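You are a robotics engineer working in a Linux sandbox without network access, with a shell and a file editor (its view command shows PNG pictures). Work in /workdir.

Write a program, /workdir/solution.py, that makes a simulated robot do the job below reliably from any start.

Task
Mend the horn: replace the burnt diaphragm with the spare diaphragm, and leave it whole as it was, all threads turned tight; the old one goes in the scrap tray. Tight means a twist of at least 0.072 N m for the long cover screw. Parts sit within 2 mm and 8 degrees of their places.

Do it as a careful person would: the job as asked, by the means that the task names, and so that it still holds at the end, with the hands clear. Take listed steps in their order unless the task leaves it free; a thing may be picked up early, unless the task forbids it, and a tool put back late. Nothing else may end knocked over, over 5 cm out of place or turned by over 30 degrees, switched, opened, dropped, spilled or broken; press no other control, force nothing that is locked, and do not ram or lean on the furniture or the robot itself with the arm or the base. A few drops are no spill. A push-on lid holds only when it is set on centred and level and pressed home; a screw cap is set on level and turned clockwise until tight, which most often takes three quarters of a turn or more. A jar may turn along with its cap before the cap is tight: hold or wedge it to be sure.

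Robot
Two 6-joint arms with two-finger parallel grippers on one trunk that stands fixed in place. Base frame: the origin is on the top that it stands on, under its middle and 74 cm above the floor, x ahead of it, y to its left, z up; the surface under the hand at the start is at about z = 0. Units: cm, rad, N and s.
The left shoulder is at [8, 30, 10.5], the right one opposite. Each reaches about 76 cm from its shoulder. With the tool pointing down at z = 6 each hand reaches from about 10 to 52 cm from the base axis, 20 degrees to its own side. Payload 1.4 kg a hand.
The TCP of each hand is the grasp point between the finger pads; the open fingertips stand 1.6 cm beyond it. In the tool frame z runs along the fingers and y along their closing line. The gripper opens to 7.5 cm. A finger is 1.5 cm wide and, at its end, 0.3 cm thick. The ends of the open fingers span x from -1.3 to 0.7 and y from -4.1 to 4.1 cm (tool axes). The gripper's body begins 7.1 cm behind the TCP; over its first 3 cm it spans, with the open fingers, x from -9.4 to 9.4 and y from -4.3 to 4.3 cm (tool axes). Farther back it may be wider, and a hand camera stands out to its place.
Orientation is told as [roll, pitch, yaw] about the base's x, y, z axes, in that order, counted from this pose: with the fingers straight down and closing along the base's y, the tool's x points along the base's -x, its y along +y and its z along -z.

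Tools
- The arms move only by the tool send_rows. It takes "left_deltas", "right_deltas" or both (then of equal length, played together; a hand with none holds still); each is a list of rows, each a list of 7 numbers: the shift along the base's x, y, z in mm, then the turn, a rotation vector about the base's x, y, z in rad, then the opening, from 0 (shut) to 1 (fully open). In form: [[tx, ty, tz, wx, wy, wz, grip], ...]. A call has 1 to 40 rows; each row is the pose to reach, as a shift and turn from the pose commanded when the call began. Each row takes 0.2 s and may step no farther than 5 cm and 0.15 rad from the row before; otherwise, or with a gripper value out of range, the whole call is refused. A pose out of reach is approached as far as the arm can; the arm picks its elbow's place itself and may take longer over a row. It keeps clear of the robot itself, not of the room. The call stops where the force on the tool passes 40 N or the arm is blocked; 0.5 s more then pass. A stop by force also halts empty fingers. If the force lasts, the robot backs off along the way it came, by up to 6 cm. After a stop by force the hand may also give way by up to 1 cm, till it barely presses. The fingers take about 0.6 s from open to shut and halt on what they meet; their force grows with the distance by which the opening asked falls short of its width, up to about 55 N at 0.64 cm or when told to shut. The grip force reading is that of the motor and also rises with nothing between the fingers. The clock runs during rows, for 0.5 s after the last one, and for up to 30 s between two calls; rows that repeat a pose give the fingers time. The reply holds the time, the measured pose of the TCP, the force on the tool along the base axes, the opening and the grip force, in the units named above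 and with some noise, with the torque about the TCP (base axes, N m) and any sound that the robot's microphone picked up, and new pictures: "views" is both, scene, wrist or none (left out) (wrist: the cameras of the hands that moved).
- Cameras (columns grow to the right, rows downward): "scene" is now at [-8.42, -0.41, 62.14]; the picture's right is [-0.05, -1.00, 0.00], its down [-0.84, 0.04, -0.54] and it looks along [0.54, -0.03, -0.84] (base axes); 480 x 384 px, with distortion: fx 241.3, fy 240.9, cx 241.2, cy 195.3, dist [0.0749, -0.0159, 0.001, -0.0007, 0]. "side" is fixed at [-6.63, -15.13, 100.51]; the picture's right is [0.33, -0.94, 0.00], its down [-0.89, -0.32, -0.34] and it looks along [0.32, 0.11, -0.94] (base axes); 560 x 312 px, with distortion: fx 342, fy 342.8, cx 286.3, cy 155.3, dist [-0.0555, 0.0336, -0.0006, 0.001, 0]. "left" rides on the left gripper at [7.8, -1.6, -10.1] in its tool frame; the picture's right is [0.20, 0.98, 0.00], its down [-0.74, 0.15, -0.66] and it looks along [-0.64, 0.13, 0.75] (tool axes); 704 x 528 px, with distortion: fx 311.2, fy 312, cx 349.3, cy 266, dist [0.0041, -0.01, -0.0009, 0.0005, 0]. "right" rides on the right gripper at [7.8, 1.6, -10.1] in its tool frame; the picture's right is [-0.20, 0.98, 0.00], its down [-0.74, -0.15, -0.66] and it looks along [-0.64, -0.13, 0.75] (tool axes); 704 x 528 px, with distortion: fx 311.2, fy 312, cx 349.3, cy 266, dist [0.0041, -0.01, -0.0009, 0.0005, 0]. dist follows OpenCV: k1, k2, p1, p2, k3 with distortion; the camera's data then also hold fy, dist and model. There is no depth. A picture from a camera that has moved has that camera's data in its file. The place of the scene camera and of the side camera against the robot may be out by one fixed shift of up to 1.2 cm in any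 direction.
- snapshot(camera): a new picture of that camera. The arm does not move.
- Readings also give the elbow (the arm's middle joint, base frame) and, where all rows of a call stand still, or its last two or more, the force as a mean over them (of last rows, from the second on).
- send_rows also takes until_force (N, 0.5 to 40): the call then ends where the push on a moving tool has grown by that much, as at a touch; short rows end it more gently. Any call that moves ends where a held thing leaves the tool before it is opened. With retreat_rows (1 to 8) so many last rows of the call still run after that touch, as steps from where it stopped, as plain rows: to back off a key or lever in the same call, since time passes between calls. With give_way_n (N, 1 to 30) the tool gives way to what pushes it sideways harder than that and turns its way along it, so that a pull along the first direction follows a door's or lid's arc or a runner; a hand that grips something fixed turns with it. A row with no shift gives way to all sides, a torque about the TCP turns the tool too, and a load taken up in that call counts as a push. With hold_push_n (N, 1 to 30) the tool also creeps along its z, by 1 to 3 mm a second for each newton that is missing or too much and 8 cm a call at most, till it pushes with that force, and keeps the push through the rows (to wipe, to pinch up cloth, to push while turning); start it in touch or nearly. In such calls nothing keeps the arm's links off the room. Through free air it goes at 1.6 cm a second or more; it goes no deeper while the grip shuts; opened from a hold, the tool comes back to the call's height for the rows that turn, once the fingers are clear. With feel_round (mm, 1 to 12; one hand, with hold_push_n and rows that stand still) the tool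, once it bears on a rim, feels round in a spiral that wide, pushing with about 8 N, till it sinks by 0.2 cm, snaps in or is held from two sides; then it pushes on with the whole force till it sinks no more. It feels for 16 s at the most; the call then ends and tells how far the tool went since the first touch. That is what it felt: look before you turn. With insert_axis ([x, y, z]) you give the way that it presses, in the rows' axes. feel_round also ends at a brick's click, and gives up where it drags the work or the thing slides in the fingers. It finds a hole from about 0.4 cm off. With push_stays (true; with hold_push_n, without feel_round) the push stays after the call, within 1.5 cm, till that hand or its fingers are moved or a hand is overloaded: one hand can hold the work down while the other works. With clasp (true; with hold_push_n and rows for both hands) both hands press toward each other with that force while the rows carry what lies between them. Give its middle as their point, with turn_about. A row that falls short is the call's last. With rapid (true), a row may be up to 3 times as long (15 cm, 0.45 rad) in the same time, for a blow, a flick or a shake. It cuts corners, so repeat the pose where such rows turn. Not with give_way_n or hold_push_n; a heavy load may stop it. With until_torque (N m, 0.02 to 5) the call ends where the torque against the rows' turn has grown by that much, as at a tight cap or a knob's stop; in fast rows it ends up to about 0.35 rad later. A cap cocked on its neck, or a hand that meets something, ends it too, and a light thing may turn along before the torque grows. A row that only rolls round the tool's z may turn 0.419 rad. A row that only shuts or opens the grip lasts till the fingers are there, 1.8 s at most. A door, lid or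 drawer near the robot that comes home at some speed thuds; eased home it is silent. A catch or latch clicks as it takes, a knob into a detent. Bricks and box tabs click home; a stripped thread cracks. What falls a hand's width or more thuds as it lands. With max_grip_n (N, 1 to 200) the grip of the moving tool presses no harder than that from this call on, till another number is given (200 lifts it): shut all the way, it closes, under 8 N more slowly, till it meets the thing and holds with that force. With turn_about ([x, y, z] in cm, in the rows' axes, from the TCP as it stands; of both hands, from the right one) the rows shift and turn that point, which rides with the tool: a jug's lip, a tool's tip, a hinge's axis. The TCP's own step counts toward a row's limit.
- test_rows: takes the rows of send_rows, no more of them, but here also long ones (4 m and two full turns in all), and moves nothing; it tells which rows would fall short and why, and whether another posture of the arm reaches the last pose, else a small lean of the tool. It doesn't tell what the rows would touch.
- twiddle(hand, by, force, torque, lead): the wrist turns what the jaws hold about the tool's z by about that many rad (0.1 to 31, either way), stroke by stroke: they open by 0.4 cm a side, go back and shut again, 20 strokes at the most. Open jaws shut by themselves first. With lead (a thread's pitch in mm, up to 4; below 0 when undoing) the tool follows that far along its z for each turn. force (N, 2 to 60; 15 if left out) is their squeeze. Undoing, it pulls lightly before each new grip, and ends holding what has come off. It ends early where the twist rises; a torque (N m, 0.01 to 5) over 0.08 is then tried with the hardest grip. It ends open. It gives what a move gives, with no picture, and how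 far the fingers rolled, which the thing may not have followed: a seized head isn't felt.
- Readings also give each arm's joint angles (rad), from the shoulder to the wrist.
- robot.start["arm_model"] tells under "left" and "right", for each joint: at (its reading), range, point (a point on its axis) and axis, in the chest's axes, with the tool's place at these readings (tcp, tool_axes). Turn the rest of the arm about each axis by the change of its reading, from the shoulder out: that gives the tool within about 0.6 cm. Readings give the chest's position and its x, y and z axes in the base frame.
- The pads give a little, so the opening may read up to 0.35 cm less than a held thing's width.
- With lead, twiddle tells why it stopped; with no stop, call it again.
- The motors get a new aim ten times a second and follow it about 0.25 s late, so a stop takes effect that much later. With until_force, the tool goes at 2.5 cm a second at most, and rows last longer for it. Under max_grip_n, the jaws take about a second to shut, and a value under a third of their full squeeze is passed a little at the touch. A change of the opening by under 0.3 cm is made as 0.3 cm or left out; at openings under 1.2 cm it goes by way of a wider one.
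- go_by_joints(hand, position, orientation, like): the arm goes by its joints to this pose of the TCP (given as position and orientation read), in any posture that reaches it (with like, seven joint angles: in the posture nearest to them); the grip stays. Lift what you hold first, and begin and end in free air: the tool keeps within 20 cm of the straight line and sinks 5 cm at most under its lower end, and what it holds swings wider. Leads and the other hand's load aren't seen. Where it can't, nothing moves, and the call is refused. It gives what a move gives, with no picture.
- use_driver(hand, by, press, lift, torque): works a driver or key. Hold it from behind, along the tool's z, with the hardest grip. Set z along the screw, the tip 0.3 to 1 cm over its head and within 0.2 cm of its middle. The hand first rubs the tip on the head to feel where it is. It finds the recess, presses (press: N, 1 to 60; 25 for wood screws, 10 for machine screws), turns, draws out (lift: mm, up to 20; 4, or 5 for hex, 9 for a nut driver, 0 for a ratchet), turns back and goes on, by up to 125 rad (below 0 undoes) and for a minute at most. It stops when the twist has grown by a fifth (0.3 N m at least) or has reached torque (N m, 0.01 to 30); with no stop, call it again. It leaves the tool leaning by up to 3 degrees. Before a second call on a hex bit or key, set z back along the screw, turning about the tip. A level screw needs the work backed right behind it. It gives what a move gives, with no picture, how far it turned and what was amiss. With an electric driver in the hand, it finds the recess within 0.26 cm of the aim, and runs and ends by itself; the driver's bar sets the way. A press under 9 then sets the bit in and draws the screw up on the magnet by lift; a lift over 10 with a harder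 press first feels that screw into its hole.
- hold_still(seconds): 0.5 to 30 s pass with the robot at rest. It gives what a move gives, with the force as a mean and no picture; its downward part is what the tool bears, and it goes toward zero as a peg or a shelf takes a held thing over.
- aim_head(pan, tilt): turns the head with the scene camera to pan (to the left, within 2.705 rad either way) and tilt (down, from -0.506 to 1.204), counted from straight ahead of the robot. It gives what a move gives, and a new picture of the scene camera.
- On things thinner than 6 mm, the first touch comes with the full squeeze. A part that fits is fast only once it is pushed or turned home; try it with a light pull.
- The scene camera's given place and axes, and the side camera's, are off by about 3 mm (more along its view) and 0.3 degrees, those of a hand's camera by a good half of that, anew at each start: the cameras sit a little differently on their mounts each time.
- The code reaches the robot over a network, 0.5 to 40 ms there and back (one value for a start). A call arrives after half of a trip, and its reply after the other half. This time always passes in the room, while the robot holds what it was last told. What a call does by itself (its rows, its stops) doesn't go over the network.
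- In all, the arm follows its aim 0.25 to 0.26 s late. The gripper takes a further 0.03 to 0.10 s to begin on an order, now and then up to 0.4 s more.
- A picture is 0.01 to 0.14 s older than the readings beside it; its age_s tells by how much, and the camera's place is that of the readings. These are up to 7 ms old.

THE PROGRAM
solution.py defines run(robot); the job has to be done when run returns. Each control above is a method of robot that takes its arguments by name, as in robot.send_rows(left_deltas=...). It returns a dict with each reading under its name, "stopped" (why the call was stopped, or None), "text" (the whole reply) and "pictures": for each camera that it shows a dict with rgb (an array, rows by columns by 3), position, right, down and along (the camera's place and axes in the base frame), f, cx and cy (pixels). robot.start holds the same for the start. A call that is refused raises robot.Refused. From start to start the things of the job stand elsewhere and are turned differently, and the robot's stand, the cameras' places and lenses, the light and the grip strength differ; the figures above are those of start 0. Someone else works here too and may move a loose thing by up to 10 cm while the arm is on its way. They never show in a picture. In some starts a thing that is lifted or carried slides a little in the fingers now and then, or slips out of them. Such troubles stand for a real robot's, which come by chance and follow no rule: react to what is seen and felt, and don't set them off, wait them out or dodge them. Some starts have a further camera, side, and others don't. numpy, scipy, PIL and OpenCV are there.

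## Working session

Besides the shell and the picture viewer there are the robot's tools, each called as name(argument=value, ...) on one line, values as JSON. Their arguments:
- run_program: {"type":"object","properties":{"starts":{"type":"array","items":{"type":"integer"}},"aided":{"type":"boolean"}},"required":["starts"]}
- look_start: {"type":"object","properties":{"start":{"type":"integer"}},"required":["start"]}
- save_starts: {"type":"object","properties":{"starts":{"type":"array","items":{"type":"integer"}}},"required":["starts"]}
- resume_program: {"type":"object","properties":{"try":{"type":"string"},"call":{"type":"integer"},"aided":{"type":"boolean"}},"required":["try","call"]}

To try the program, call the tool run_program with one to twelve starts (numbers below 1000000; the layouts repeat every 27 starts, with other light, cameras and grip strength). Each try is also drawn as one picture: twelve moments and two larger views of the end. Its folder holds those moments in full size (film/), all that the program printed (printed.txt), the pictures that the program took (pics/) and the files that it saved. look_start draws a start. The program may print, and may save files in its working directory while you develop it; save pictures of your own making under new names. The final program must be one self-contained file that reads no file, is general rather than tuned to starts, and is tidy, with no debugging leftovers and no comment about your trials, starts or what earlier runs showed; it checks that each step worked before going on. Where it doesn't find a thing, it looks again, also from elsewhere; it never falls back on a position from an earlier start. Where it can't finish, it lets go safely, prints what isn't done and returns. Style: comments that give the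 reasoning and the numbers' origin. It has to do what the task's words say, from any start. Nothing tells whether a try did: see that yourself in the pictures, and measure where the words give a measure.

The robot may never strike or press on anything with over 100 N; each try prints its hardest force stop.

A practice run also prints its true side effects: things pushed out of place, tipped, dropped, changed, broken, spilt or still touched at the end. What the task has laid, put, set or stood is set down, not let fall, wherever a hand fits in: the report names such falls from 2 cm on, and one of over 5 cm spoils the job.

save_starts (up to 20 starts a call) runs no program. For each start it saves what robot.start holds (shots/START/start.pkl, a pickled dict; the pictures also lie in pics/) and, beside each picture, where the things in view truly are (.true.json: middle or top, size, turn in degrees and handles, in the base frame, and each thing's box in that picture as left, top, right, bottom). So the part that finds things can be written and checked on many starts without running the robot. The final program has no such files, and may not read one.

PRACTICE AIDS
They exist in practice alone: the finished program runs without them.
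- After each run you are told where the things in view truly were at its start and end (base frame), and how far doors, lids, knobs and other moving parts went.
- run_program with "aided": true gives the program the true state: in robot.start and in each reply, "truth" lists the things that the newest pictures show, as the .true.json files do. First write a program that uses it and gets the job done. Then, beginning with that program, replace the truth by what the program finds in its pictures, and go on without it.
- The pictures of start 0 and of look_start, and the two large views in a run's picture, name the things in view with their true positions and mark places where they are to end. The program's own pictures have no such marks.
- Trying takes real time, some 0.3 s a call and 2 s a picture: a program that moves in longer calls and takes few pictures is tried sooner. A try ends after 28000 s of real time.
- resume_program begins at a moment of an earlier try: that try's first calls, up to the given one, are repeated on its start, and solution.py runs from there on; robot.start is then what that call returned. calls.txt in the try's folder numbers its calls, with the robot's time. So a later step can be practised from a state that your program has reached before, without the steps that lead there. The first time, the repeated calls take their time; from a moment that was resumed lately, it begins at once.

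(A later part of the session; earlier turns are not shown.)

```bash
cd /workdir; cat src/g_job.py src/h_run.py
```

```text
# ---------------------------------------------------------------- the driver and the job

# The hand holds the driver upright by its body, leaning by 55 degrees so as to reach high enough.
HOLD = hand_pose([.5, 0, 15.8], 0, np.radians(55))
WEIGHT = 3.1                # of the driver, from the wrist's force reading
TIGHT, LOOSE = 10.7, 11.1   # the height of a screw's head in either state
RECESS = .3                 # how far the tip sinks into a head
PUSH = 21                   # N; a quarter more than the table's friction needs to hold the horn against the clutch


class Job(Fitter):
    """The steps of the repair. The right hand works the driver while the left hand's camera watches."""

    def __init__(self, robot):
        super().__init__(robot)
        self.stood = None       # the driver's pose in the block before it was taken
        self.mouth = None       # the right arm's readings, the hold and the block's pose as the tip left the hole
        self.anchor = None      # the right arm's readings as the tip came to rest in a screw
        self.swung = np.eye(4)  # how far the driver has moved the horn

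    def upright_at(self, tip, yaw):
        """The right hand's pose that has the driver upright with its tip there."""
        return upright(tip, yaw) @ inv(self.driver.local)

    def holster_yaw(self, height):
        """The driver's turn with its tip at that height in the block: up high the hand can't turn far."""
        bearing = self.right.bearing(self.hole())
        swing = wrap(yaw_of(self.block.pose @ self.stood) - bearing)
        return bearing + np.interp(height, (1.4, 7), (swing, np.clip(swing, -.35, .35)))

    def hole(self):
        return apply(self.block.pose, STAND)

    def before_driver(self, back):
        """The hand drawn back that far from its hold, and raised to keep its camera off the arm's shoulder.

        The driver spins freely in its hole, so where the hand can't face it squarely the fingers will turn it.
        """
        for turn in sorted(np.linspace(-.6, .6, 13), key=abs):
            far, near = (self.driver.pose @ turned(turn) @ shift(x=-way, z=.55 * way) @ HOLD for way in (7, back))
            if self.right.reach(far) is not None:
                return near
        raise GiveUp('the driver is out of reach')

    def take_driver(self):
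        arm, driver = self.right, self.driver
        for _ in range(3):
            self.inspect(self.block, arm)
            self.travel(arm, self.before_driver(7))
            self.see(arm, self.block)
            self.see_turn(arm, driver, (0, 0), 90)
            self.travel(arm, self.before_driver(7))
            for back in (3.5, 0, None):
                if driver not in self.see(arm, self.block, driver):
                    break
                if back is not None:
                    arm.go(self.before_driver(back))
            else:
                arm.settle(self.before_driver(0), (.15, .15, .15), .02)
                arm.grip(0, max_grip_n=200)
                if abs(arm.width - 4.16) < .3:
                    break
                arm.grip(7.5)
            arm.go(self.before_driver(7))
        else:
            raise GiveUp('the driver could not be gripped')
        self.stood = driver.local = driver.local @ turned(heading_of(arm.pose) - yaw_of(driver.pose))
        self.take(arm, driver)
        self.see(arm, driver, self.block)
        place = driver.pose[:2, 3]
        arm.forces['weight'] = (apply(driver.local, 15.5 * UP), WEIGHT * UP)
        for height in (2, 4, 6.3, 9.5):
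            arm.go(self.upright_at([*place, height], self.holster_yaw(height)), pace=1)
            if height == 6.3:
                self.mouth = arm.q, driver.local, self.block.pose
        self.see(arm, driver)

    def check_driver(self):
        """Look how the driver sits in the fingers now. Its flat sides only let it slide and swing between them."""
        self.driver.loosen([.1, .02, .1, .003, .015, .003], in_fingers=True)
        self.see(self.right, self.driver)

    def over_screw(self, k, height, offset=(0, 0)):
        tip = apply(self.horn.pose, [*BOLTS[k] + offset, height])
        return self.upright_at(tip, self.right.bearing(tip))

    def tip_from(self, k):
        """Where the driver's tip is: sideways from screw k, and over the table."""
        return apply(inv(self.horn.pose), self.driver.pose[:3, 3]) - [*BOLTS[k], 0]

    def watchpoints(self, k):
        """Two readings of the left arm, the nearer first, that show screw k from well apart."""
        middle, points = apply(self.horn.pose, [*BOLTS[k] / 2, 0]), []
        for swings in ((.35, .2, 0), (-.7, -.55, -.4)):
            for back, swing in itertools.product((14, 17), swings):
                facing = upright(middle, self.left.bearing(middle) + swing)
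                q = self.left.reach(facing @ hand_pose([-back, 0, 17], 0, np.pi / 4))
                if q is not None and self.room(self.left, [q])[0] > 3:
                    points.append(q)
                    break
        if not points:
            raise GiveUp('the left hand has no room to watch the driver')
        return sorted(points, key=lambda q: abs(q - self.left.q).max())

    def watch(self):
        """Refine the horn's and the driver's poses by the left hand's camera; False if either is missed."""
        view = self.picture(self.left)
        return self.fit(view, self.left, self.horn) and self.fit(view, self.left, self.driver)

    def press(self, *forces):
        """Bear down with each force in turn, by aims that lead the anchor by the joints' give."""
        arm, aims = self.right, []
        for force in forces:
            arm.forces['press'] = (self.driver.local[:3, 3], -force * UP)
            aims.append(self.anchor + arm.trim + arm.strain(self.anchor))
        arm.send(aims)
        # The friction takes a varying part of the force, and so the give varies.
        arm.loosen(.0015)

    def aim_driver(self, k, height, offset):
        """Bring the tip to that height over screw k; False if the horn or the driver isn't seen."""
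        arm = self.right
        self.travel(arm, self.over_screw(k, 12.8))
        self.check_driver()
        for number, q in enumerate(self.watchpoints(k)):
            self.travel(self.left, q)
            if not self.watch():
                return False
            if number == 0:
                arm.go(self.over_screw(k, height + .2, offset), pace=.8)
        for _ in range(3):
            arm.settle(self.over_screw(k, height, offset), (.05, .05, .25), .025, self.driver.local[:3, 3])
            if not self.watch():
                return False
            if np.linalg.norm(self.tip_from(k)[:2] - offset) < .08:
                break
        return True

    def on_screw(self, k, within, low, high):
        """Whether the tip is seen within that distance of screw k, in a head that stands between those heights."""
        seen, tip = self.watch(), self.tip_from(k)
        return seen and np.linalg.norm(tip[:2]) < within and low < tip[2] + RECESS < high

    def run_motor(self, forces):
        """Bear down till the clutch clicks; True if it did, None if the tip slipped off."""
        start = self.driver.pose[:3, 3]
        for force in forces:
            self.press(force, force)
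            if 'click' in self.right.reply['text']:
                return True
            # The arm's give alone shifts the reckoned tip by up to 1.3 cm; off the head it runs on past 2.
            if np.linalg.norm((self.driver.pose[:3, 3] - start) * [1, 1, .5]) > 1.8:
                return None
        return False

    def sink_tip(self, k):
        """Lower the tip into screw k and lean on it lightly."""
        self.right.dip(TIGHT - RECESS - .05 - self.tip_from(k)[2], self.driver.local[:3, 3])
        self.anchor = self.right.q
        self.press(2, 4, 4)

    def run_driver(self, k, tighten):
        """Run the motor with the tip in screw k; True if the screw is then tight, or loose."""
        # The motor starts at about 8 N and needs some 4 s for the screw's 4 mm of thread. Going in,
        # the screw draws away from the tip, and the harder push also keeps the horn from turning along.
        clicked = self.run_motor((7, 10, 13, *([17] + [PUSH] * 11 if tighten else [15] * 5)))
        if clicked:
            # The clutch lets go at about 0.6 N m. Some of that twist stays in the wrist and would jam the tip.
            self.anchor = self.anchor + 1.6 * (self.right.q - self.anchor) * [0, 0, 0, 0, 1, 1]
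        self.press(*[17] * tighten, 13, 10, 7, 5, 5)
        # The push shifts the screw and the cover by their play, about a millimetre each.
        if not tighten:
            return clicked is False and self.on_screw(k, .45, LOOSE - .2, LOOSE + .2)
        # The clutch only clicks on a screw that holds, and that one is tight unless its head still stands high.
        clicked = clicked or 'click' in self.right.reply['text']
        return not self.on_screw(k, .45, TIGHT + .2, LOOSE + .4) and clicked

    def draw_tip(self, k):
        """Ease off and lift the tip out of screw k, with a light tug if it sticks."""
        self.press(3, 0, 0)
        for _ in range(3):
            if self.right.dip(12.3 - self.tip_from(k)[2], self.driver.local[:3, 3]) < .7:
                break
            self.anchor = self.right.q
            self.press(-1, -2, 0, 0)

    def drive(self, k, tighten):
        """Run screw k in till it is tight, or out till it is free."""
        low = high = LOOSE if tighten else TIGHT
        offset = np.zeros(2)
        for _ in range(9):
            if not self.aim_driver(k, LOOSE + .35, offset):
                self.park_driver()
                self.inspect(self.horn, self.left)
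                continue
            before = self.horn.pose
            self.sink_tip(k)
            # Till the bit has turned into the cross, it may stand nearly as high as the head.
            landed = self.on_screw(k, .25, low - .25, high + RECESS - .05)
            # The tip strays much the same way each time it comes down, so the next aim allows for that.
            offset = np.clip(.6 * (offset - self.tip_from(k)[:2]), -.2, .2)
            done = landed and self.run_driver(k, tighten)
            self.draw_tip(k)
            # Any knock on the tip starts the motor for a moment. With a tight screw, that swings the horn round.
            self.see_turn(self.left, self.horn, BOLTS[k], 180)
            self.swung = self.swung @ inv(before) @ self.horn.pose
            if done:
                return
            low, high = TIGHT if landed else low, LOOSE
        raise GiveUp(f'screw {k + 1} is missing or could not be turned')

    def drive_all(self, tighten):
        self.inspect(self.horn, self.left)
        self.travel(self.left, self.watchpoints(0)[0])
        for k in (2, 0, 1):
            self.drive(k, tighten)
        self.park_driver()

    def park_driver(self):
        self.travel(self.right, self.upright_at([25, -33, 14], -.15))

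    def drives_in(self):
        """Whether the way bar's green end is pushed in, which leaves the red end standing out."""
        view = self.picture(self.right)
        label, shares = labels(view), []
        for colour, side in (('green', 1), ('red', -1)):
            end = [[-.4, side * y, BAR + z] for y in (2.35, 2.55, 2.75) for z in (-.25, 0, .25)]
            u, v = view.pixel(apply(inv(view.pose) @ self.driver.pose, end)).round().astype(int).T
            shares.append(np.mean(label[v.clip(0, len(label) - 1), u] == list(MATERIALS).index(colour)))
        return shares[1] > shares[0]

    def reverse_driver(self):
        """Push the way bar's green end in with the shut fingers of the left hand."""
        left, driver = self.left, self.driver

        def poke(y):
            return driver.pose @ hand_pose([0, y, BAR - .1], -np.pi / 2, 1.3) @ shift(z=-1.9)

        # Here, above everything on the table, the bar points at the left arm and both arms have room.
        self.stand_back(left)
        self.travel(self.right, self.upright_at([26, -14, 15], .45))
        for _ in range(4):
            self.check_driver()
            if self.drives_in():
                break
            self.travel(left, poke(12))
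            left.grip(7.5)
            self.see(left, driver)
            left.grip(0, max_grip_n=20)
            left.go(poke(5))
            self.see(left, driver)
            left.settle(poke(4), (.15, .15, .15), .04, 1.9 * UP)
            # The soft arms give by about 2 cm before the bar snaps over.
            away = poke(12)
            for pose in [poke(y) for y in np.arange(3.2, -.5, -.6)]:
                left.go(pose, pace=.5)
                if 'click' in left.reply['text']:
                    break
            left.go(away)
            left.trim[:] = 0
        else:
            raise GiveUp('the driver could not be set to drive in')
        left.grip(7.5)
        self.park_driver()

    def return_driver(self):
        """Stand the driver in its hole again, feeling for the hole with the tip."""
        arm, driver = self.right, self.driver
        self.inspect(self.block, arm)
        self.check_driver()
        # Going back to the readings at which the tip left the hole cancels the arm's errors.
        q, local, block = self.mouth
        moved = np.linalg.norm(self.hole() - apply(block, STAND)) > 1
        place = (self.hole() if moved else apply(arm.truly(q)[0], local[:3, 3]))[:2]
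        self.travel(arm, self.upright_at([*place, 9.5], self.holster_yaw(9.5)))
        self.check_driver()
        # The hole takes a tip that is 3 mm off, so tries 4 mm apart leave no gaps.
        tip = driver.local[:3, 3]
        for offset in [(0, 0), *circle(.4, 6), *circle(.8, 12)]:
            entry = self.upright_at([*place + offset, 6.8], self.holster_yaw(7))
            arm.settle(arm.above(entry, .9, tip), (.1, .1, .25), .025, tip)
            arm.dip(5.6 - driver.pose[2, 3], tip)
            if driver.pose[2, 3] < 6.2:
                break
            arm.dip(7.8 - driver.pose[2, 3], tip)
        else:
            raise GiveUp('the hole in the tool block was not found')
        place = driver.pose[:2, 3]
        for height in (4, 2.5, 1.4):
            arm.go(self.upright_at([*place, height], self.holster_yaw(height)), pace=.8)
        # A push on the tip starts the motor, so it is let go just short of the hole's bottom.
        arm.dip(STAND[2] + .2 - driver.pose[2, 3], tip)
        if driver.pose[2, 3] > 2:
            raise GiveUp('the driver does not go down into its hole')
        away = self.before_driver(7)
        driver.hand_to(self.block)
        arm.let_go(7.5)
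        arm.go(away)

    def handle(self, part, attempt):
        """Persist at a part; if the left hand alone can't get at it, the right one parts with the driver to help."""
        try:
            self.persist(part, attempt)
        except GiveUp:
            if part.holder is not None:
                raise
            self.return_driver()
            self.persist(part, attempt)
            self.take_driver()
            self.park_driver()

    def open_horn(self):
        for part in (self.ring, self.burnt):
            part.put(shift(z=PARTS[part.name].seat), [.1, .1, .02, .003, .003, .03], self.horn)
        for _ in range(2):
            with contextlib.suppress(HeldDown):
                return self.handle(self.cover, self.park_part)
            self.drive_all(False)
        self.handle(self.cover, self.park_part)

    def close_horn(self):
        # Only in its place do the screws drop into their threads, so a cover that they hold needs no second try.
        with contextlib.suppress(HeldDown):
            self.handle(self.cover, self.install)

    def straighten_horn(self):
        """If the driver has swung the horn by over 15 degrees or 2.5 cm, slide it back by its cover."""
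        arm, horn, cover = self.left, self.horn, self.cover
        home = horn.pose @ inv(self.swung)
        for _ in range(7):
            miss = gap(horn.pose, home)
            if abs(miss[5]) < .26 and np.linalg.norm(miss[:2]) < 2.5:
                return
            # The hand turns by 0.9 rad at most, as far to one side of its arm as to the other.
            goal = blend(horn.pose, home, .9 / max(abs(miss[5]), .9))
            heading = arm.bearing(horn.pose[:3, 3]) - yaw_of(blend(horn.pose, goal, .5))
            options = [(arm, heading + swing, tilt) for swing in (0, -.3, .3) for tilt in (.6, .75)]
            grips = [grip for grip in self.grips(cover, options, cover.pose)
                     if arm.reach(shift(z=4) @ goal @ cover.local @ grip.pose) is not None]
            if grips and self.approach(cover, grips[0]):
                arm.grip(0, max_grip_n=40)
                arm.held, arm.held_width = horn, arm.width
                horn.hand_to(arm)
                with contextlib.suppress(Dropped):
                    for share in (1 / 3, 1 / 2, 1):
                        arm.go(blend(horn.pose, goal, share) @ inv(horn.local), pace=1)
                horn.put(upright([*horn.pose[:2, 3], 0], yaw_of(horn.pose)), FLAT + NUDGE)
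                arm.let_go(7.5)
            arm.dip(3)
            self.inspect(horn, arm)
        raise GiveUp('the horn could not be slid back')

    def put_down(self, arm):
        """Lay what a hand holds on a free spot of the table; the driver is laid on its side."""
        thing = arm.held
        rest = frame(rot([0, 1.5, 0]), 2.5 * UP) @ shift(z=-16) if thing is self.driver else np.eye(4)
        for spot, turn in itertools.product(self.spots(self.ring), (0, .8, -.8, 1.5, -1.5)):
            place = upright(spot, arm.bearing(spot) - heading_of(inv(thing.local)) + turn) @ rest
            q = arm.reach(shift(z=3) @ place @ inv(thing.local))
            if q is not None and self.room(arm, [q])[0] > 2:
                self.travel(arm, q)
                arm.dip(-3.3)
                break
        thing.hand_to(None)
        arm.let_go(7.5)
        arm.dip(5)

    def free_hand(self, arm):
        if arm.held is self.driver:
            with contextlib.suppress(GiveUp):
                self.return_driver()
        if arm.held:
            self.put_down(arm)

    def clear_hands(self):
        for arm in self.arms:
            self.travel(arm, arm.folded(0))

    def steps(self):
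        return [
            ('find the things', self.survey),
            ('lay the spare diaphragm ready', lambda: self.persist(self.spare, self.make_ready)),
            ('take the driver', self.take_driver),
            ('undo the cover screws', lambda: self.drive_all(False)),
            ('take off the cover', self.open_horn),
            ('take out the ring', lambda: self.handle(self.ring, self.park_part)),
            ('lay the burnt diaphragm in the scrap tray', lambda: self.handle(self.burnt, self.scrap)),
            ('put in the spare diaphragm', lambda: self.handle(self.spare, self.install)),
            ('put in the ring', lambda: self.handle(self.ring, self.install)),
            ('put on the cover', self.close_horn),
            ('set the driver to drive in', self.reverse_driver),
            ('tighten the cover screws', lambda: self.drive_all(True)),
            ('put the driver back', self.return_driver),
            ('set the horn straight', self.straighten_horn),
            ('take the hands away', self.clear_hands)]


def run(robot):
    job = Job(robot)
    steps = job.steps()
    for number, (_, step) in enumerate(steps):
        try:
            step()
        except (GiveUp, robot.Refused, np.linalg.LinAlgError) as trouble:
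            print(f'Stopped: {trouble}. Not done:', '; '.join(name for name, _ in steps[number:]))
            break
    else:
        return
    for arm in job.arms:
        with contextlib.suppress(GiveUp, robot.Refused):
            job.free_hand(arm)
            job.travel(arm, arm.folded(0))
```

```bash
cd /workdir; cat src/d_models.py src/e_bench.py
```

```text
# ---------------------------------------------------------------- models
# Sizes were measured from pictures taken all round each thing.

# The horn: origin on the table under its axis, x toward the far screw, red dot toward -y.
PLATE = 7.8
BOLTS = [4.1 * np.array([np.cos(a), np.sin(a)]) for a in np.radians([0, 120, -120])]
HORN = [Box('black', 6, 8, (0, .4), trim=1, step=.5),
        Drum('black', 4.8, (0, 1.6), edges=''), Drum('black', 3., (0, 4.8), edges=''),
        Drum('steel', 5., (4.8, 5.4)), Drum('black', 5.2, (5.4, 7)), Drum('steel', 5., (7, PLATE)),
        Drum('steel', 3.45, (PLATE, PLATE + .35), bore=2.94, edges=''),
        Drum('red', .36, (PLATE, PLATE + .01), (0, -4.46), edges='t', step=.15),
        Drum('black', 1.76, (PLATE, PLATE + .01), edges='t'),
        *[Drum('black', .23, (PLATE, PLATE + .01), at, edges='t') for at in BOLTS]]

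# The horn's parts, each with its origin in the middle of its underside.
COVER = [Drum('blue', 3.955, (0, 2.41)), Drum('blue', 1.945, (2.2, 3.75), edges='s'),
         Drum('blue', 1.795, (3, 4), edges='t'), *[Drum('blue', .725, (0, 2.49), at) for at in BOLTS],
         *[Drum('chrome', .45, (2.5, 3.3), at, edges='') for at in BOLTS]]
RING = [Drum('bright', 2.8, (-.03, .87), bore=2.08, edges='tbsij', step=.2)]
FRAME = [Drum('black', 2.8, (.03, 1.17), bore=1.83, step=.2), Drum('black', 2., (1, 1.33), bore=1.83, edges='i'),
         Box('red', .43, (-3.5, -2.6), (.03, .84), step=.12), Box('bright', .43, (2.6, 3.5), (.03, .84), step=.12)]
SPARE = [*FRAME, Drum('gold', 1.63, (0, 1.04), edges='')]
BURNT = [*FRAME, Drum('black', 1.83, (0, 1.04), edges='')]

# The driver: origin at its tip, z up the shaft, the way bar's green end toward +y.
BAR = 10.25
DRIVER = [Box('green', 2.09, 2.09, (11.22, 22), fillet=.6), Box('black', 2.11, 1.3, (12.66, 19.09), step=.2),
          Drum('black', 1.43, (9.6, 11.22), edges='s', step=.15), Drum('black', 1., (8.6, 9.6), edges=''),
          Box('green', .4, (0, 3), (BAR - .5, BAR + .5), step=0), Box('red', .4, (-3, 0), (BAR - .5, BAR + .5), step=0),
          Rod(.3, (2.3, 8.6)), Rod(.27, (.5, 2.3))]

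# The other things, each with its origin on the table under its middle. The tool block lies along x
# and has the plain screwdriver in its far hole; STAND is the place of the driver's tip in it.
STAND = np.array([-4.15, 0, .6])
BLOCK = [Box('wood', 9.5, 3.5, (0, 7), step=.5), Drum('chrome', .3, (7, 10), (4.15, 0), edges=''),
         Drum('yellow', 1.5, (10, 19.6), (4.15, 0), edges='')]
TRAY = [Box('red', 6.2, 6.2, (0, .4), step=0),
        *[Box('red', x, y, (0, 3), trim=.5, step=.5) for wall in ((-6.5, -6.2), (6.2, 6.5))
          for x, y in ((wall, 6.5), (6.5, wall))]]
SCREW_BLOCK = [Box('wood', 2, 4.8, (0, 2.6))]
PAD = [Box('pink', 4, 4, (0, .8))]
BOTTLE = [Drum('bright', 1.7, (0, 6), edges='s'), Drum('blue', .95, (6.4, 8.2))]

MODELS = {'horn': HORN, 'cover': COVER, 'ring': RING, 'burnt diaphragm': BURNT, 'spare diaphragm': SPARE,
          'driver': DRIVER, 'tool block': BLOCK, 'scrap tray': TRAY, 'pad': PAD,
          'screw block': SCREW_BLOCK, 'bottle': BOTTLE}

# How a thing is picked out where its place isn't known: the colour of a patch on it, the patch's
# middle in the thing's axes, its area in cm2, and the turns in degrees from which a fit is tried.
SIGNS = {
    'horn': ('blue', (0, 0, 10), (20, 110), (-30, 0, 30)),
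    'tool block': ('wood', (0, 0, 5), (50, 400), (-60, -40, -20, 0, 20, 40, 60)),
    'scrap tray': ('red', (0, 0, 1.5), (50, 260), (-30, 0, 30)),
    'screw block': ('wood', (0, 0, 1.5), (20, 80), (-60, -30, 0, 30, 60, 90)),
    'pad': ('pink', (0, 0, .6), (20, 90), (-30, 0, 30)),
    'bottle': ('blue', (0, 0, 7.5), (1.5, 9), (0,)),
    'cover': ('blue', (0, 0, 2), (20, 110), (-40, 0, 40))}

# The robot's own fixed parts: the post of the head with its flange, and the foot of each arm with
# the space over its mounting plate that the robot keeps the hands out of (mapped with test_rows).
FIXTURES = [Drum('black', 3.5, (0, 70)), Drum('black', 6, (0, 2)),
            *[Drum('black', 5.5, (0, 15), (6, y)) for y in (30, -30)],
            *[Box('black', (1, 9.5), (y - 9.7, y + 9.7), (0, 4.8)) for y in (30, -30)]]


# ---------------------------------------------------------------- finding things and moving among them

FLAT = np.array([0, 0, .02, .003, .003, 0])     # how well a thing on the table keeps to its plane
ASLANT = np.array([0, 0, .5, .12, .12, 0])      # the same for a part that may lie on something or lean on it
NUDGE = np.array([.8, .8, 0, 0, 0, .1])         # how far a touch may push a thing along the table
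SLIP = np.repeat([.4, .1], 3)                   # how far a thing may shift on what it stands on
SLIDE = np.array([.12, .02, .12, .01, .03, .01])    # the same in the fingers, where it mostly swings about the pinch
LEAFLET_FACE = np.array([-.85, 0, .53])         # the leaflet leans back by a little over 30 degrees
WALL = 4.5                                      # from the table's left end to the wall beside it


class Bench:
    """The arms and the things on the table."""

    def __init__(self, robot):
        self.robot, self.belief = robot, Belief()
        self.arms = self.left, self.right = [Arm(robot, self.belief, side) for side in ('left', 'right')]
        self.left.other, self.right.other = self.right, self.left
        self.things = {name: Thing(self.belief, name, solids) for name, solids in MODELS.items()}
        self.horn, self.cover, self.ring, self.burnt, self.spare, self.driver, self.block, self.tray, self.pad = \
            list(self.things.values())[:9]
        self.diaphragms = self.burnt, self.spare
        self.false_leads, self.left_end = [], np.inf

    @property
    def back(self):
        """How far ahead the table is free: the leaflet stands behind the horn and its parts, a finger's breadth off."""
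        return max((thing.pose[0, 3] + (11 if thing is self.horn else 5.5) for thing in self.known()
                    if thing is self.horn or thing.name in PARTS), default=70)

    def known(self, *but):
        return [thing for thing in self.things.values() if thing.found and thing not in but]

    def making_way(self, arm):
        """The other arm, unless it holds something: plans need not mind where it is now."""
        return [] if arm.other.held else [arm.other]

    def picture(self, arm):
        view, other = arm.view(), arm.other
        hide_spheres(view, other.spheres(other.q, other.hand(load=False), True))
        return view

    def overview(self):
        """The head camera's picture of the whole table, with the arms swung out of its way."""
        for arm in self.arms:
            self.travel(arm, arm.folded(-.8 * arm.mirror))
        view = View(self.robot.aim_head(pan=-.15, tilt=.95)['pictures']['scene'])
        for arm in self.arms:
            hide_spheres(view, arm.spheres(arm.q, arm.hand(load=False), True))
        return view

    def fit(self, view, arm, thing, again=False):
        """Refine a thing's pose by a picture from that hand; False if it isn't seen."""
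        camera = inv(arm.pose @ arm.mount)
        guess, others = camera @ thing.pose, [(t.solids, camera @ t.pose) for t in self.known(thing)]
        G = thing.slopes() - carried(arm.pose, thing.pose) @ arm.slopes()
        # The models and the camera's mount are good to about 0.2 mm and 0.1 degree.
        doubt = G @ self.belief.cov @ G.T + np.diag(np.repeat([.02, .002], 3) ** 2)
        fit, upset = Fit(view, thing.solids, guess, doubt, others), (0, np.zeros(6))
        keyed = thing in (self.cover, *self.diaphragms)
        turn = tab_turn(view, thing.solids, fit.pose, others) if keyed and not again else 0
        if turn:
            thing.local = thing.local @ turned(turn + gap(guess, fit.pose)[5])
            thing.loosen([0, 0, 0, 0, 0, .04])
            return self.fit(view, arm, thing, again=True)
        # Where that fits poorly, a joint may have jumped across its backlash, as it does when its load
        # changes sides; or the thing may have been nudged or have slid in the fingers.
        unsure = [a for a in self.arms if a not in view.gauged and abs(G[:, a.place]).max() > 1e-6]
        joints = np.hstack([np.zeros((6, 0)), *(G[:, a.place][:, :6] for a in unsure)])
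        jump = 2 * Arm.BACKLASH
        doubt = doubt + jump ** 2 * joints @ joints.T
        held = thing.holder in self.arms
        for move in [np.zeros(6)] * bool(unsure) + [4 * SLIDE if held else SLIP if thing.holder else NUDGE]:
            if fit.share < .85:
                wider = Fit(view, thing.solids, guess, doubt + thing.scatter(move, held), others)
                if wider.sound() and wider.count > 1.2 * fit.count + 3:
                    fit, upset = wider, (jump, move)
        if not fit.sound():
            return False
        view.gauged += unsure
        for jumper in unsure:
            jumper.loosen(upset[0])
        thing.loosen(upset[1], held)
        self.belief.update(G, fit.prior, gap(guess, fit.pose), fit.doubt)
        thing.last_seen = thing.pose
        return True

    def see(self, arm, *things):
        """Take a picture with that hand and refine these things by it; gives those that were seen."""
        view = self.picture(arm)
        return [thing for thing in things if self.fit(view, arm, thing)]

    def see_turn(self, arm, thing, pivot, limit):
        """Look for a thing that may have turned, by up to limit degrees, about an upright through its point pivot."""
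        view = self.picture(arm)
        camera, doubt = inv(view.pose), thing.scatter([.4, .4, .2, .01, .01, .06])
        riders = [t for t in self.known() if t.holder is thing]
        others = [(t.solids, camera @ t.pose) for t in self.known(thing, *riders)]

        def tried(move):
            T = camera @ thing.pose @ move
            return Fit(view, thing.solids, T, doubt, others + [(t.solids, T @ t.local) for t in riders])

        still = tried(np.eye(4))
        if still.share < .85:
            fits = [tried(shift(*pivot) @ turned(turn) @ inv(shift(*pivot)))
                    for turn in np.radians(range(-limit, limit, 10))]
            best = max(fits, key=lambda fit: fit.share * fit.sound())
            if best.share > max(still.share, .7):
                thing.correct(gap(camera @ thing.pose, best.pose) * [1, 1, 0, 0, 0, 1])
                thing.loosen([.3, .3, 0, 0, 0, .03])
        return self.fit(view, arm, thing)

    def leads(self, view, label, thing):
        """The poses from which a fit of a thing is worth trying."""
        if thing in self.diaphragms:
            leads = [lead @ turned(turn) for lead in dark_rings(view, [2.3], thing is self.spare)[:5]
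                     for turn in (0, -.3, .3)]
        elif thing is self.ring:
            # It mirrors the table, but the shadow along it makes a dark ring.
            leads = [upright(lead[:3, 3], yaw_of(thing.last_seen)) for lead in dark_rings(view, [1.9, 2.4, 2.9])
                     if np.linalg.norm((lead - thing.last_seen)[:2, 3]) < 18]
        elif thing is self.horn and self.cover.holder is not thing:
            # With no colour to go by, the 10 cm round its last place are combed.
            leads = [upright([*thing.last_seen[:2, 3] + step, 0], yaw_of(thing.last_seen))
                     for step in itertools.product((0, -4, 4, -8, 8, -12, 12), repeat=2)]
        else:
            colour, spot, areas, turns = SIGNS[thing.name]
            yaw = yaw_of(thing.pose) if thing is self.cover else 0
            leads = [upright(place, yaw + np.radians(turn)) @ shift(*-np.array(spot))
                     for place in patches(view, label, colour, spot[2], areas) for turn in turns]
        return [lead for lead in leads if self.may_stand(thing, lead)]

    def may_stand(self, thing, pose):
        """Whether a place is in reach, not taken by something else and not yet looked at in vain."""
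        place = pose[:3, 3]
        return (min(arm.range_of(pose) for arm in self.arms) < 56
                and all(solid.distance(place[None])[0] > 1 for solid in FIXTURES)
                and all(np.linalg.norm(place - lead) > 3 for t, lead in self.false_leads if t is thing)
                and all(solid.distance(apply(inv(t.pose), [place + .6 * UP]))[0] > .3
                        for t in self.known(thing, self.pad, self.tray) if t.holder is None for solid in t.solids))

    def search(self, view, thing):
        """Look all over a picture for a thing that stands on the table; False if it isn't there."""
        label, camera = labels(view), inv(view.pose)
        riders = [t for t in self.things.values() if t.holder is thing]
        others = [(t.solids, camera @ t.pose) for t in self.known(thing, *riders)]
        small = thing in (self.ring, *self.diaphragms)
        rest = ASLANT if small or thing is self.cover else FLAT
        doubt = np.diag(np.array([1.5, 1.5, .6, .03, .03, .3]) ** 2 + rest ** 2)
        best, pose = .35, None
        for lead in self.leads(view, label, thing):
            T = camera @ lead
            if small and T[2, 3] > 50:
                # From this far its edges blur together, so the lead is taken on trust if it is in sight.
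                if pose is None and cast(others, apply(T, [UP]))[0][0] > 1:
                    pose = lead
                continue
            fit = Fit(view, thing.solids, T, doubt, others + [(t.solids, T @ t.local) for t in riders])
            if fit.share > best and fit.count > 15:
                scene = [(thing.solids, fit.pose), *((t.solids, fit.pose @ t.local) for t in riders)]
                rating = fit.share * agreement(view, label, scene)
                if rating > best:
                    best, pose = rating, view.pose @ fit.pose
        if pose is not None:
            # The head camera's place may be out by 1.2 cm, and a hand's as much before its first look.
            thing.put(upright([*pose[:2, 3], 0], yaw_of(pose)), rest + [1.2, 1.2, 0, 0, 0, .1])
        return pose is not None

    def hunt(self, thing):
        """Find a thing with the head camera or else with the hands', which also see behind the horn."""
        if self.search(self.overview(), thing):
            return
        for swing, arm in itertools.product((1., .4, -.3), self.arms):
            if not arm.held:
                self.travel(arm, arm.folded(swing * arm.mirror) + [0, .14, .05, 0, 0, 0])
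                view = self.picture(arm)
                if thing is not self.horn and self.horn.found:
                    self.fit(view, arm, self.horn)
                    view.pose = arm.pose @ arm.mount
                if self.search(view, thing):
                    return
        raise GiveUp(f'the {thing.name} is nowhere to be seen')

    def viewpoints(self, arm, thing):
        """Readings from which that hand's camera has a clear sight of a thing, the nearest first."""
        middle = apply(thing.pose, (thing.corners.min(0) + thing.corners.max(0)) / 2)
        others = [(t.solids, t.pose) for t in self.known(thing, arm.held) if t.holder is not thing]
        others.append(([Drum('black', 8, (0, 17), arm.points[0, :2])], np.eye(4)))     # the arm's own shoulder
        # A load hides the middle of the picture, so a hand that holds something looks past it.
        aside = 8 if arm.held else 0
        stances = (.3, 2, 11), (.3, 4, 16), (.6, 9, 16), (.6, 13, 22), (.6, 14, 26), (.1, -1, 9)
        for (tilt, back, height), swing in itertools.product(stances, (0, .6, -.6, 1.2, -1.2)):
            pose = upright([*middle[:2], 0], arm.bearing(middle) + swing) @ hand_pose([-back, aside, height], 0, tilt)
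            q, eye = arm.reach(pose), (pose @ arm.mount)[:3, 3]
            if q is not None and self.room(arm, [q], ignore=self.making_way(arm))[0] > 3:
                rays = middle + [[2, 0, 0], [-2, 0, 0], [0, 2, 0], [0, -2, 0]] - eye
                if cast([(solids, shift(*-eye) @ T) for solids, T in others], rays)[0].min() > .95:
                    yield q

    def inspect(self, thing, *arms):
        """Look at a standing thing with the first of arms that can, and find it again if it isn't there."""
        self.false_leads = []
        for _ in range(4):
            for arm, q in itertools.islice(((arm, q) for arm in arms for q in self.viewpoints(arm, thing)), 2):
                self.stand_back(arm.other)
                self.travel(arm, q)
                view, before = self.picture(arm), thing.pose
                # A diaphragm's round outline fits at any turn, so its turn is always sought anew.
                if thing not in self.diaphragms and self.fit(view, arm, thing):
                    return
                if self.search(view, thing) and self.fit(view, arm, thing):
                    if np.linalg.norm(gap(before, thing.pose)[:2]) < 4:
                        return
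                    break
            else:
                self.false_leads.append((thing, thing.pose[:3, 3]))
                self.hunt(thing)
        raise GiveUp(f'the {thing.name} can not be seen well')

    def room(self, arm, readings, hand=None, ignore=()):
        """At each of these readings, the least distance from the arm and its load to anything else."""
        hand, other = arm.hand() if hand is None else hand, arm.other
        spheres = np.array([arm.spheres(q, hand) for q in readings])
        points = spheres[..., :3].reshape(-1, 3)
        gaps = [points[:, 2], self.left_end + WALL - points[:, 1], (points - [self.back, 0, 0]) @ LEAFLET_FACE]
        gaps += [solid.distance(points) for solid in FIXTURES]
        if other not in ignore:
            # The robot itself keeps its arms about 2 cm farther apart than they need.
            far = other.spheres(other.q, other.hand(), True)
            gaps.append((cdist(points, far[:, :3]) - far[:, 3]).min(1) - 2)
        for thing in self.known(arm.held, other.held, *ignore):
            local = apply(inv(thing.pose), points)
            gaps += [solid.distance(local) for solid in thing.solids]
        return (np.min(gaps, 0).reshape(len(readings), -1) - spheres[..., 3]).min(1)

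    def way(self, arm, stop):
        """A short way to the readings stop that keeps 2 cm from everything, or less only near its ends."""
        ends = arm.q, stop
        rooms = self.room(arm, ends)

        def free(a, b):
            readings = np.linspace(a, b, int(abs(b - a).max() / .05) + 2)
            near = np.min([room + 8 * abs(readings - end).max(1) for room, end in zip(rooms, ends)], 0)
            return (self.room(arm, readings) > np.minimum(near, 2.2) - .2).all()

        def turnings(q, draws):
            lifted = [q - SHOULDER * lift for lift in (0, .12, .25, .4)]
            drawn_in = [q + share * (arm.folded(q[0] * arm.mirror) - q) for share in (.5, 1)]
            drawn = lifted[2] + np.random.default_rng(0).normal(0, [.2, .2, .2, .3, .2, .7], (draws, 6))
            options = np.clip([*lifted, *drawn_in, *drawn], arm.limits[:, 0] + .04, arm.limits[:, 1] - .04)
            return [q, *(option for option in options[1:] if free(q, option))]

        def length(way):
            return np.linalg.norm(np.diff(way, axis=0) * [1, 1, 1, .5, .5, .3], axis=1).sum()

        if free(*ends):
            return [stop]
        for draws in (0, 40):
            ways = [np.array([arm.q, a, b, stop]) for a, b in itertools.product(*(turnings(q, draws) for q in ends))]
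            for way in sorted(ways, key=length):
                if free(way[1], way[2]):
                    return [b for a, b in zip(way, way[1:]) if (a != b).any()]
        raise GiveUp(f'there is no free way for the {arm.side} arm')

    def travel(self, arm, goal):
        """Move to a pose or to joint readings, round whatever is in the way."""
        stop = goal if goal.shape == (6,) else arm.reach(goal)
        if stop is None:
            raise GiveUp(f'the {arm.side} hand can not reach {goal[:3, 3].round(1)}')
        for _ in range(3):
            if abs(stop - arm.q).max() < .025:
                return
            if arm.glide(self.way(arm, stop)):
                # In free air no joint trails by twice its play, unless the robot's aim has shifted.
                arm.trim += arm.lead() - np.clip(arm.lead(), -2 * arm.PLAY, 2 * arm.PLAY)
                return
            if not arm.reply['stopped']:
                # The robot's guard against meeting itself cut the move short: up and outward leads away from that.
                with contextlib.suppress(GiveUp):
                    arm.go(shift(*rot(arm.bearing(arm.pose[:3, 3]) * UP) @ [2, 0, 2]) @ arm.pose)
        raise GiveUp(f'the {arm.side} arm is held up on its way')

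    def stand_back(self, arm):
        """Take an empty hand out of the other's way."""
        if not arm.held:
            self.travel(arm, arm.folded(-.3 * arm.mirror))

    def survey(self):
        """Fold the arms away and find what is on the table."""
        for arm in self.arms:
            # Nothing is known yet, so each arm rises in its own plane with its fingers drawn in.
            arm.grip(1.5)
            arm.glide([arm.q - .45 * SHOULDER, arm.folded(0)])
            arm.grip(7.5)
        self.cover.put(shift(z=PLATE), [.04, .04, .02, .003, .003, .01], self.horn)
        self.driver.put(shift(*STAND), [.15, .15, .03, .02, .02, .1], self.block)
        view = self.overview()
        self.left_end = table_end(view)
        for name in ('horn', 'tool block', 'scrap tray', 'screw block', 'pad', 'bottle', 'spare diaphragm'):
            self.search(view, self.things[name])
        for thing in (self.horn, self.block, self.tray, self.spare):
            if not thing.found:
                self.hunt(thing)
        # The horn is large and plain to see, so it is the best thing to gauge each arm's errors by.
        for arm in self.arms:
            self.inspect(self.horn, arm)
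```

```bash
cd /workdir; cat dev/lg.sh; ls runs/075_start201 runs/075_start201/* | head -60; W=170 bash dev/lg.sh 075_start201 9 10 | head -150
```

```text
# usage: lg.sh RUN [from-step] [to-step]  brief log
f=/workdir/runs/$1/log.txt; [ -f $f ] || f=/workdir/runs/$1/printed.txt
sed -n "/=== STEP ${2:-0} /,/=== STEP ${3:-99} /p" $f | cut -c1-${W:-170}
runs/075_start201/calls.txt
runs/075_start201/film.png
runs/075_start201/log.txt
runs/075_start201/printed.txt
runs/075_start201/s0.pkl
runs/075_start201/s1.pkl
runs/075_start201/s10.pkl
runs/075_start201/s11.pkl
runs/075_start201/s2.pkl
runs/075_start201/s3.pkl
runs/075_start201/s4.pkl
runs/075_start201/s5.pkl
runs/075_start201/s6.pkl
runs/075_start201/s7.pkl
runs/075_start201/s8.pkl
runs/075_start201/s9.pkl
runs/075_start201/sends.jsonl
runs/075_start201/solution.py

runs/075_start201:
calls.txt
film
film.png
fits
log.txt
pics
printed.txt
s0.pkl
s1.pkl
s10.pkl
s11.pkl
s2.pkl
s3.pkl
s4.pkl
s5.pkl
s6.pkl
s7.pkl
s8.pkl
s9.pkl
sends.jsonl
solution.py

runs/075_start201/film:
00_0s.png
01_32s.png
02_70s.png
03_111s.png
04_166s.png
05_230s.png
06_354s.png
07_489s.png
08_642s.png
09_753s.png
10_881s.png
11_982s.png

runs/075_start201/fits:
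012_horn.jpg
012_horn.pkl
015_horn.jpg
=== STEP 9 put on the cover call 335 t 568.6 real 628
> inspect(cover, left) #335 t569
 .  337 l cover 0.78/174 step [-0.9  2.6 -1.6  0.4  0.2  0.2] sd [1.2 1.2 0.5 0.2 0.2 0.3] ERR [-0.5 -6.6 -0.2] mm yaw -1 tilt 0
> install(cover) #337 t574
 > pick(cover, left h-0.90 t0.60) #337 t574
  = left.grip(5.40) None at [34.54 20.6   9.39] w 5.40 F [-1.2, 0.1, -0.4] calls 2
  .  341 l cover 0.82/141 step [-0.3 -0.4 -0.1  0.1  0.1 -0.1] sd [1.  1.2 1.4 0.3 0.3 0.2] ERR [-0.4 -6.6 -0.2] mm yaw -1 tilt 0
  .  343 l cover 0.85/187 step [ 0.2 -0.1 -0.3  0.   0.1 -0. ] sd [0.4 0.4 0.5 0.2 0.2 0.2] ERR [-0.3 -6.6 -0.3] mm yaw -1 tilt 0
  .  345 l cover 0.87/174 step [-0.3 -0.3 -0.1  0.1 -0.  -0.1] sd [0.3 0.3 0.4 0.2 0.2 0.2] ERR [-0.4 -6.6 -0.3] mm yaw -1 tilt 0
  = left.settle([34.07 20.99  4.42], (0.15,0.15,0.10), 0.03) True at [34.2  20.96  4.37] w 5.40 F [-2.5, 0.7, 0.7] calls 1
  = left.grip(0) None at [34.31 20.92  4.42] w 3.89 F [1.9, 0.0, 0.5] calls 2
  = left.dip(3) -0.14 at [34.79 20.77  7.49] w 3.89 F [1.6, -0.3, -1.6] calls 3
  .  352 l cover 0.87/162 step [ 0.3 -0.2 -0.1 -0.2  0.1  0.1] sd [1.5 1.6 1.3 1.8 1.6 1.8] ERR [ 0.3 -6.8 -0.8] mm yaw -1 tilt 6
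 < pick True
 > seat(cover) #352 t595
  > line_up(cover) #352 t595
   .  354 l cover 0.86/155 step [ 0.   0.1  0.1  0.1 -0.1  0.1] sd [1.1 1.3 1.2 1.4 1.2 0.6] ERR [-4.9 -7.3  2.1] mm yaw -1 tilt 1
   .  354 l horn 1.00/52 step [ 1.8  0.4  1.9 -0.3 -0.3  0.2] sd [1.7 1.6 1.7 0.3 0.3 0.3] ERR [-6.9 -8.8  0.1] mm yaw -2 tilt 0
   .  356 l cover 0.87/144 step [ 0.1 -0.2 -0.1 -0.1  0.  -0.1] sd [1.1 1.3 1.2 1.4 1.2 0.6] ERR [-5.7 -8.9  0.5] mm yaw -2 tilt 0
   .  356 l horn 0.99/76 step [-0.2 -0.7  0.1 -0.1 -0.  -0. ] sd [0.7 0.6 0.6 0.2 0.2 0.2] ERR [-6.9 -8.9  0.1] mm yaw -2 tilt 0
   .  358 l cover 0.86/131 step [ 0. -0.  0.  0. -0.  0.] sd [1.1 1.3 1.2 1.4 1.2 0.6] ERR [-6.9 -9.6 -0.4] mm yaw -1 tilt 0
   .  358 l horn 0.99/94 step [-1.1 -0.8 -0.4  0.  -0.  -0.1] sd [0.5 0.5 0.5 0.2 0.2 0.2] ERR [-7.  -8.9  0.1] mm yaw -2 tilt 0
   = left.settle([31.88  4.51 13.36], (0.10,0.10,0.20), 0.01, [2.15 0.02 3.93]) True at [31.84  4.5  13.29] w 3.89 F [-0.4, 1.5, -0.7] calls 4
   .  363 l horn 0.97/96 step [ 0.1 -0.1 -0.1 -0.1 -0.   0. ] sd [0.5 0.4 0.5 0.1 0.1 0.2] ERR [-7.  -8.9  0.1] mm yaw -2 tilt 0
   .  363 l cover 0.83/123 step [ 0.  0.  0.  0. -0. -0.] sd [0.3 0.3 0.3 0.2 0.2 0.2] ERR [-6.5 -8.9  0.4] mm yaw -2 tilt 0
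  < line_up True
  = left.grip(5.40) None at [31.91  4.44 13.42] w 5.40 F [1.2, -0.8, 0.6] calls 1
  = left.dip(3) 0.14 at [31.73  4.65 16.26] w 5.40 F [1.5, -0.8, 0.4] calls 3
  .  368 l horn 0.89/34 step [ 0.2 -0.1  0.4 -0.  -0.   0. ] sd [0.4 0.4 0.6 0.1 0.1 0.2] ERR [-7.  -8.9  0.1] mm yaw -2 tilt 0
  .  368 l cover 0.82/148 step [0.6 0.3 0.4 0.2 0.1 0.6] sd [1.5 1.5 1.6 1.7 1.7 1.7] ERR [-6.5 -8.5  0.8] mm yaw -2 tilt 0
  = left.grip(7.50) None at [31.79  4.65 16.23] w 7.49 F [-0.2, 0.6, 0.9] calls 1
  = sits(cover) True [0.6 0.3 0.3 0.2 0.1 0.5]
 < seat True
< install True
=== STEP 10 set the driver to drive in call 369 t 620.6 real 705
```

```bash
cd /workdir; W=170 bash dev/lg.sh 075_start201 4 5 | head -70; ls runs/075_start201/pics | tr '\n' ' ' | head -c 3000; cat dev/mont.py
```

```text
=== STEP 4 take off the cover call 170 t 301.7 real 314
> park_part(cover) #170 t302
 = waiting_place(cover, [5]) (left h-0.90 t0.60,[34.66 21.13  0.  ]) 
 > pick(cover, left h-0.90 t0.60) #170 t302
  = left.grip(5.40) None at [31.08  5.14 16.51] w 5.40 F [-1.2, 1.1, -1.5] calls 2
  .  174 l horn 0.98/50 step [ 1.2 -1.1  1.1 -0.2 -0.2 -0. ] sd [2.1 1.9 1.  0.3 0.3 0.4] ERR [-6.3 -7.9 -0.5] mm yaw -2 tilt 0
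  .  174 l cover 0.82/146 step [ 0.3 -0.3  0.1  0.2  0.1 -0. ] sd [0.5 0.5 0.4 0.2 0.2 0.6] ERR [-5.3 -8.3 -0. ] mm yaw -2 tilt 0
  .w 176 l horn 0.97/64 step [ 1.4  1.5  0.   0.1 -0.   0.2] sd [0.4 0.4 0.6 0.2 0.2 0.2] ERR [-6.2 -8.1 -0.5] mm yaw -2 tilt 0
  .  176 l cover 0.80/141 step [ 0.1 -0.1 -0.2  0.1  0.1  0. ] sd [0.4 0.4 0.4 0.2 0.2 0.3] ERR [-5.2 -8.4 -0. ] mm yaw -2 tilt 0
  .  178 l horn 0.98/121 step [-0.7 -0.3 -0.2 -0.   0.1 -0.1] sd [0.5 0.5 0.5 0.2 0.2 0.3] ERR [-6.3 -8.3 -0.5] mm yaw -2 tilt 0
  .  178 l cover 0.79/121 step [-0.1 -0.1 -0.1  0.   0.  -0. ] sd [0.3 0.3 0.3 0.2 0.2 0.2] ERR [-5.3 -8.5 -0.1] mm yaw -2 tilt 0
  = left.settle([31.84  4.71 12.24], (0.15,0.15,0.10), 0.03) True at [31.97  4.85 12.28] w 5.40 F [-1.2, -0.4, -0.2] calls 0
  = left.grip(0) None at [31.8   4.71 12.28] w 3.91 F [-0.9, 1.0, 0.1] calls 2
   = left.dip(1.60) -0.05 at [31.74  4.77 13.98] w 3.91 F [1.1, -0.1, -1.8] calls 3
   .  184 l cover 0.83/131 step [ 0.1 -0.4  0.4 -0.2 -0.  -0.1] sd [1.5 1.7 1.3 1.8 1.6 1.8] ERR [ -6.9 -10.    0.8] mm yaw -2 tilt 3
   .  184 l horn 0.98/98 step [-0.6 -1.3  0.9 -0.1 -0.1 -0.1] sd [0.6 0.6 0.9 0.2 0.2 0.2] ERR [-6.3 -8.2 -0.5] mm yaw -2 tilt 0
  = cover_comes_free() True [ 1.8 -0.5 16.8 -1.6 -2.1 -0.1]
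  = left.dip(3) -0.21 at [31.45  5.13 17.08] w 3.91 F [2.3, -0.6, -0.9] calls 3
  .  188 l cover 0.87/158 step [-0.1  0.1 -0.   0.1  0.1  0.4] sd [1.1 1.3 1.2 1.4 1.2 0.6] ERR [-6.3 -8.8 -0.1] mm yaw -1 tilt 8
  .  188 l horn 0.90/44 step [-0.4 -0.3  0.1  0.  -0.1 -0. ] sd [0.4 0.4 0.6 0.1 0.1 0.2] ERR [-6.1 -8.1 -0.5] mm yaw -2 tilt 0
 < pick True
 > set_down(left, [34.66 21.13  0.  ]) #188 t327
  .  190 l cover 0.90/165 step [-0.  -0.1  0.  -0.1  0.  -0.1] sd [1.1 1.3 1.2 1.4 1.2 0.6] ERR [-0.3 -4.7 -3.4] mm yaw -1 tilt 10
  = left.dip(-1.25) 0.07 at [33.92 21.04  4.27] w 3.91 F [-1.7, 0.4, -1.7] calls 3
  = left.grip(4.01) None at [33.93 21.03  4.34] w 3.91 F [0.4, 1.0, -0.5] calls 1
  = left.grip(5.40) None at [33.92 21.02  4.34] w 5.42 F [0.4, 0.6, -1.1] calls 1
  = left.dip(3.50) 0.07 at [34.5  20.84  7.83] w 5.42 F [1.3, -1.1, 0.7] calls 3
  .  200 l cover 0.84/168 step [ 0.4  1.1 -2.3  0.7  0.4  0.4] sd [4.3 4.4 1.7 0.4 0.3 1.7] ERR [ 0.6 -6.  -0. ] mm yaw -1 tilt 0
  = left.grip(7.50) None at [34.62 20.73  8.1 ] w 7.49 F [0.4, 0.3, -1.0] calls 1
 < set_down True
< park_part True
=== STEP 5 take out the ring call 201 t 347.9 real 392
000_left.json 000_left.png 000_right.json 000_right.png 000_scene.json 000_scene.png 000_side.json 000_side.png 012_scene.json 012_scene.png 017_left.json 017_left.png 022_right.json 022_right.png 027_left.json 027_left.png 031_left.json 031_left.png 033_left.json 033_left.png 036_left.json 036_left.png 045_left.json 045_left.png 055_right.json 055_right.png 059_left.json 059_left.png 064_right.json 064_right.png 067_right.json 067_right.png 068_right.json 068_right.png 070_right.json 070_right.png 072_right.json 072_right.png 075_right.json 075_right.png 081_right.json 081_right.png 087_right.json 087_right.png 090_left.json 090_left.png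 093_right.json 093_right.png 096_left.json 096_left.png 100_left.json 100_left.png 112_left.json 112_left.png 117_left.json 117_left.png 128_left.json 128_left.png 132_left.json 132_left.png 135_right.json 135_right.png 137_left.json 137_left.png 140_left.json 140_left.png 143_left.json 143_left.png 148_left.json 148_left.png 159_left.json 159_left.png 163_left.json 163_left.png 165_right.json 165_right.png 168_left.json 168_left.png 171_left.json 171_left.png 181_left.json 181_left.png 186_left.json 186_left.png 197_left.json 197_left.png 202_left.json 202_left.png 208_left.json 208_left.png 210_left.json 210_left.png 212_left.json 212_left.png 219_left.json 219_left.png 223_left.json 223_left.png 225_left.json 225_left.png 236_left.json 236_left.png 240_left.json 240_left.png 243_left.json 243_left.png 245_left.json 245_left.png 254_left.json 254_left.png 257_left.json 257_left.png 267_left.json 267_left.png 270_left.json 270_left.png 274_left.json 274_left.png 276_left.json 276_left.png 278_left.json 278_left.png 286_left.json 286_left.png 288_left.json 288_left.png 290_left.json 290_left.png 299_left.json 299_left.png 303_left.json 303_left.png 306_left.json 306_left.png 308_left.json 308_left.png 310_left.json 310_left.png 319_left.json 319_left.png 321_left.json 321_left.png 323_left.json 323_left.png 325_left.json 325_left.png 327_left.json 327_left.png 337_left.json 337_left.png 340_left.json 340_left.png 342_left.json 342_left.png 343_left.json 343_left.png 346_left.json 346_left.png 349_left.json 349_left.png 351_left.json 351_left.png 353_left.json 353_left.png 361_left.json 361_left.png 364_left.json 364_left.png 366_left.json 366_left.png 368_left.json 368_left.png 370_left.json 370_left.png 379_left.json 379_left.png 382_left.json 382_left.png 387_left.json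 387_left.png 389_left.json 389_left.png 391_left.json 391_left.png 398_left.json 398_left.png 400_left.json 400_left.png 402_left.json 402_left.png 404_left.json 404_left.png 410_left.json 410_left.png 415_left.json 415_left.png 419_right.json 419_right.png 420_right.json 420_right.png 423_left.json 423_left.png 429_left.json 429_left.png 437_right.json 437_right.png 438_right.json 438_right.png 442_left.json 442_left.png 446_right.json 446_right.png 448_left.json 448_left.png 451_left.json 451_left.png 454_left.json 454_left.png 457_left.json 4import cv2,sys,numpy as np
# usage: mont.py out cols scale rot(0/1) files...   file may be path:x0,y0,x1,y1
out,cols,sc,rot=sys.argv[1],int(sys.argv[2]),float(sys.argv[3]),int(sys.argv[4])
ims=[]
for f in sys.argv[5:]:
    p=f.split(':'); im=cv2.imread(p[0])
    if len(p)>1:
        x0,y0,x1,y1=map(int,p[1].split(',')); im=im[y0:y1,x0:x1]
    if rot: im=im[::-1,::-1]
    im=cv2.resize(im,None,fx=sc,fy=sc,interpolation=cv2.INTER_CUBIC if sc>1 else cv2.INTER_AREA)
    cv2.putText(im,p[0].split('/')[-1][:-4],(4,14),0,.5,(0,255,255),1)
    ims.append(im)
h=max(i.shape[0] for i in ims);w=max(i.shape[1] for i in ims)
rows=(len(ims)+cols-1)//cols
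M=np.zeros((rows*h,cols*w,3),np.uint8)
for k,i in enumerate(ims): M[k//cols*h:k//cols*h+i.shape[0],k%cols*w:k%cols*w+i.shape[1]]=i
cv2.imwrite(out,M)
```

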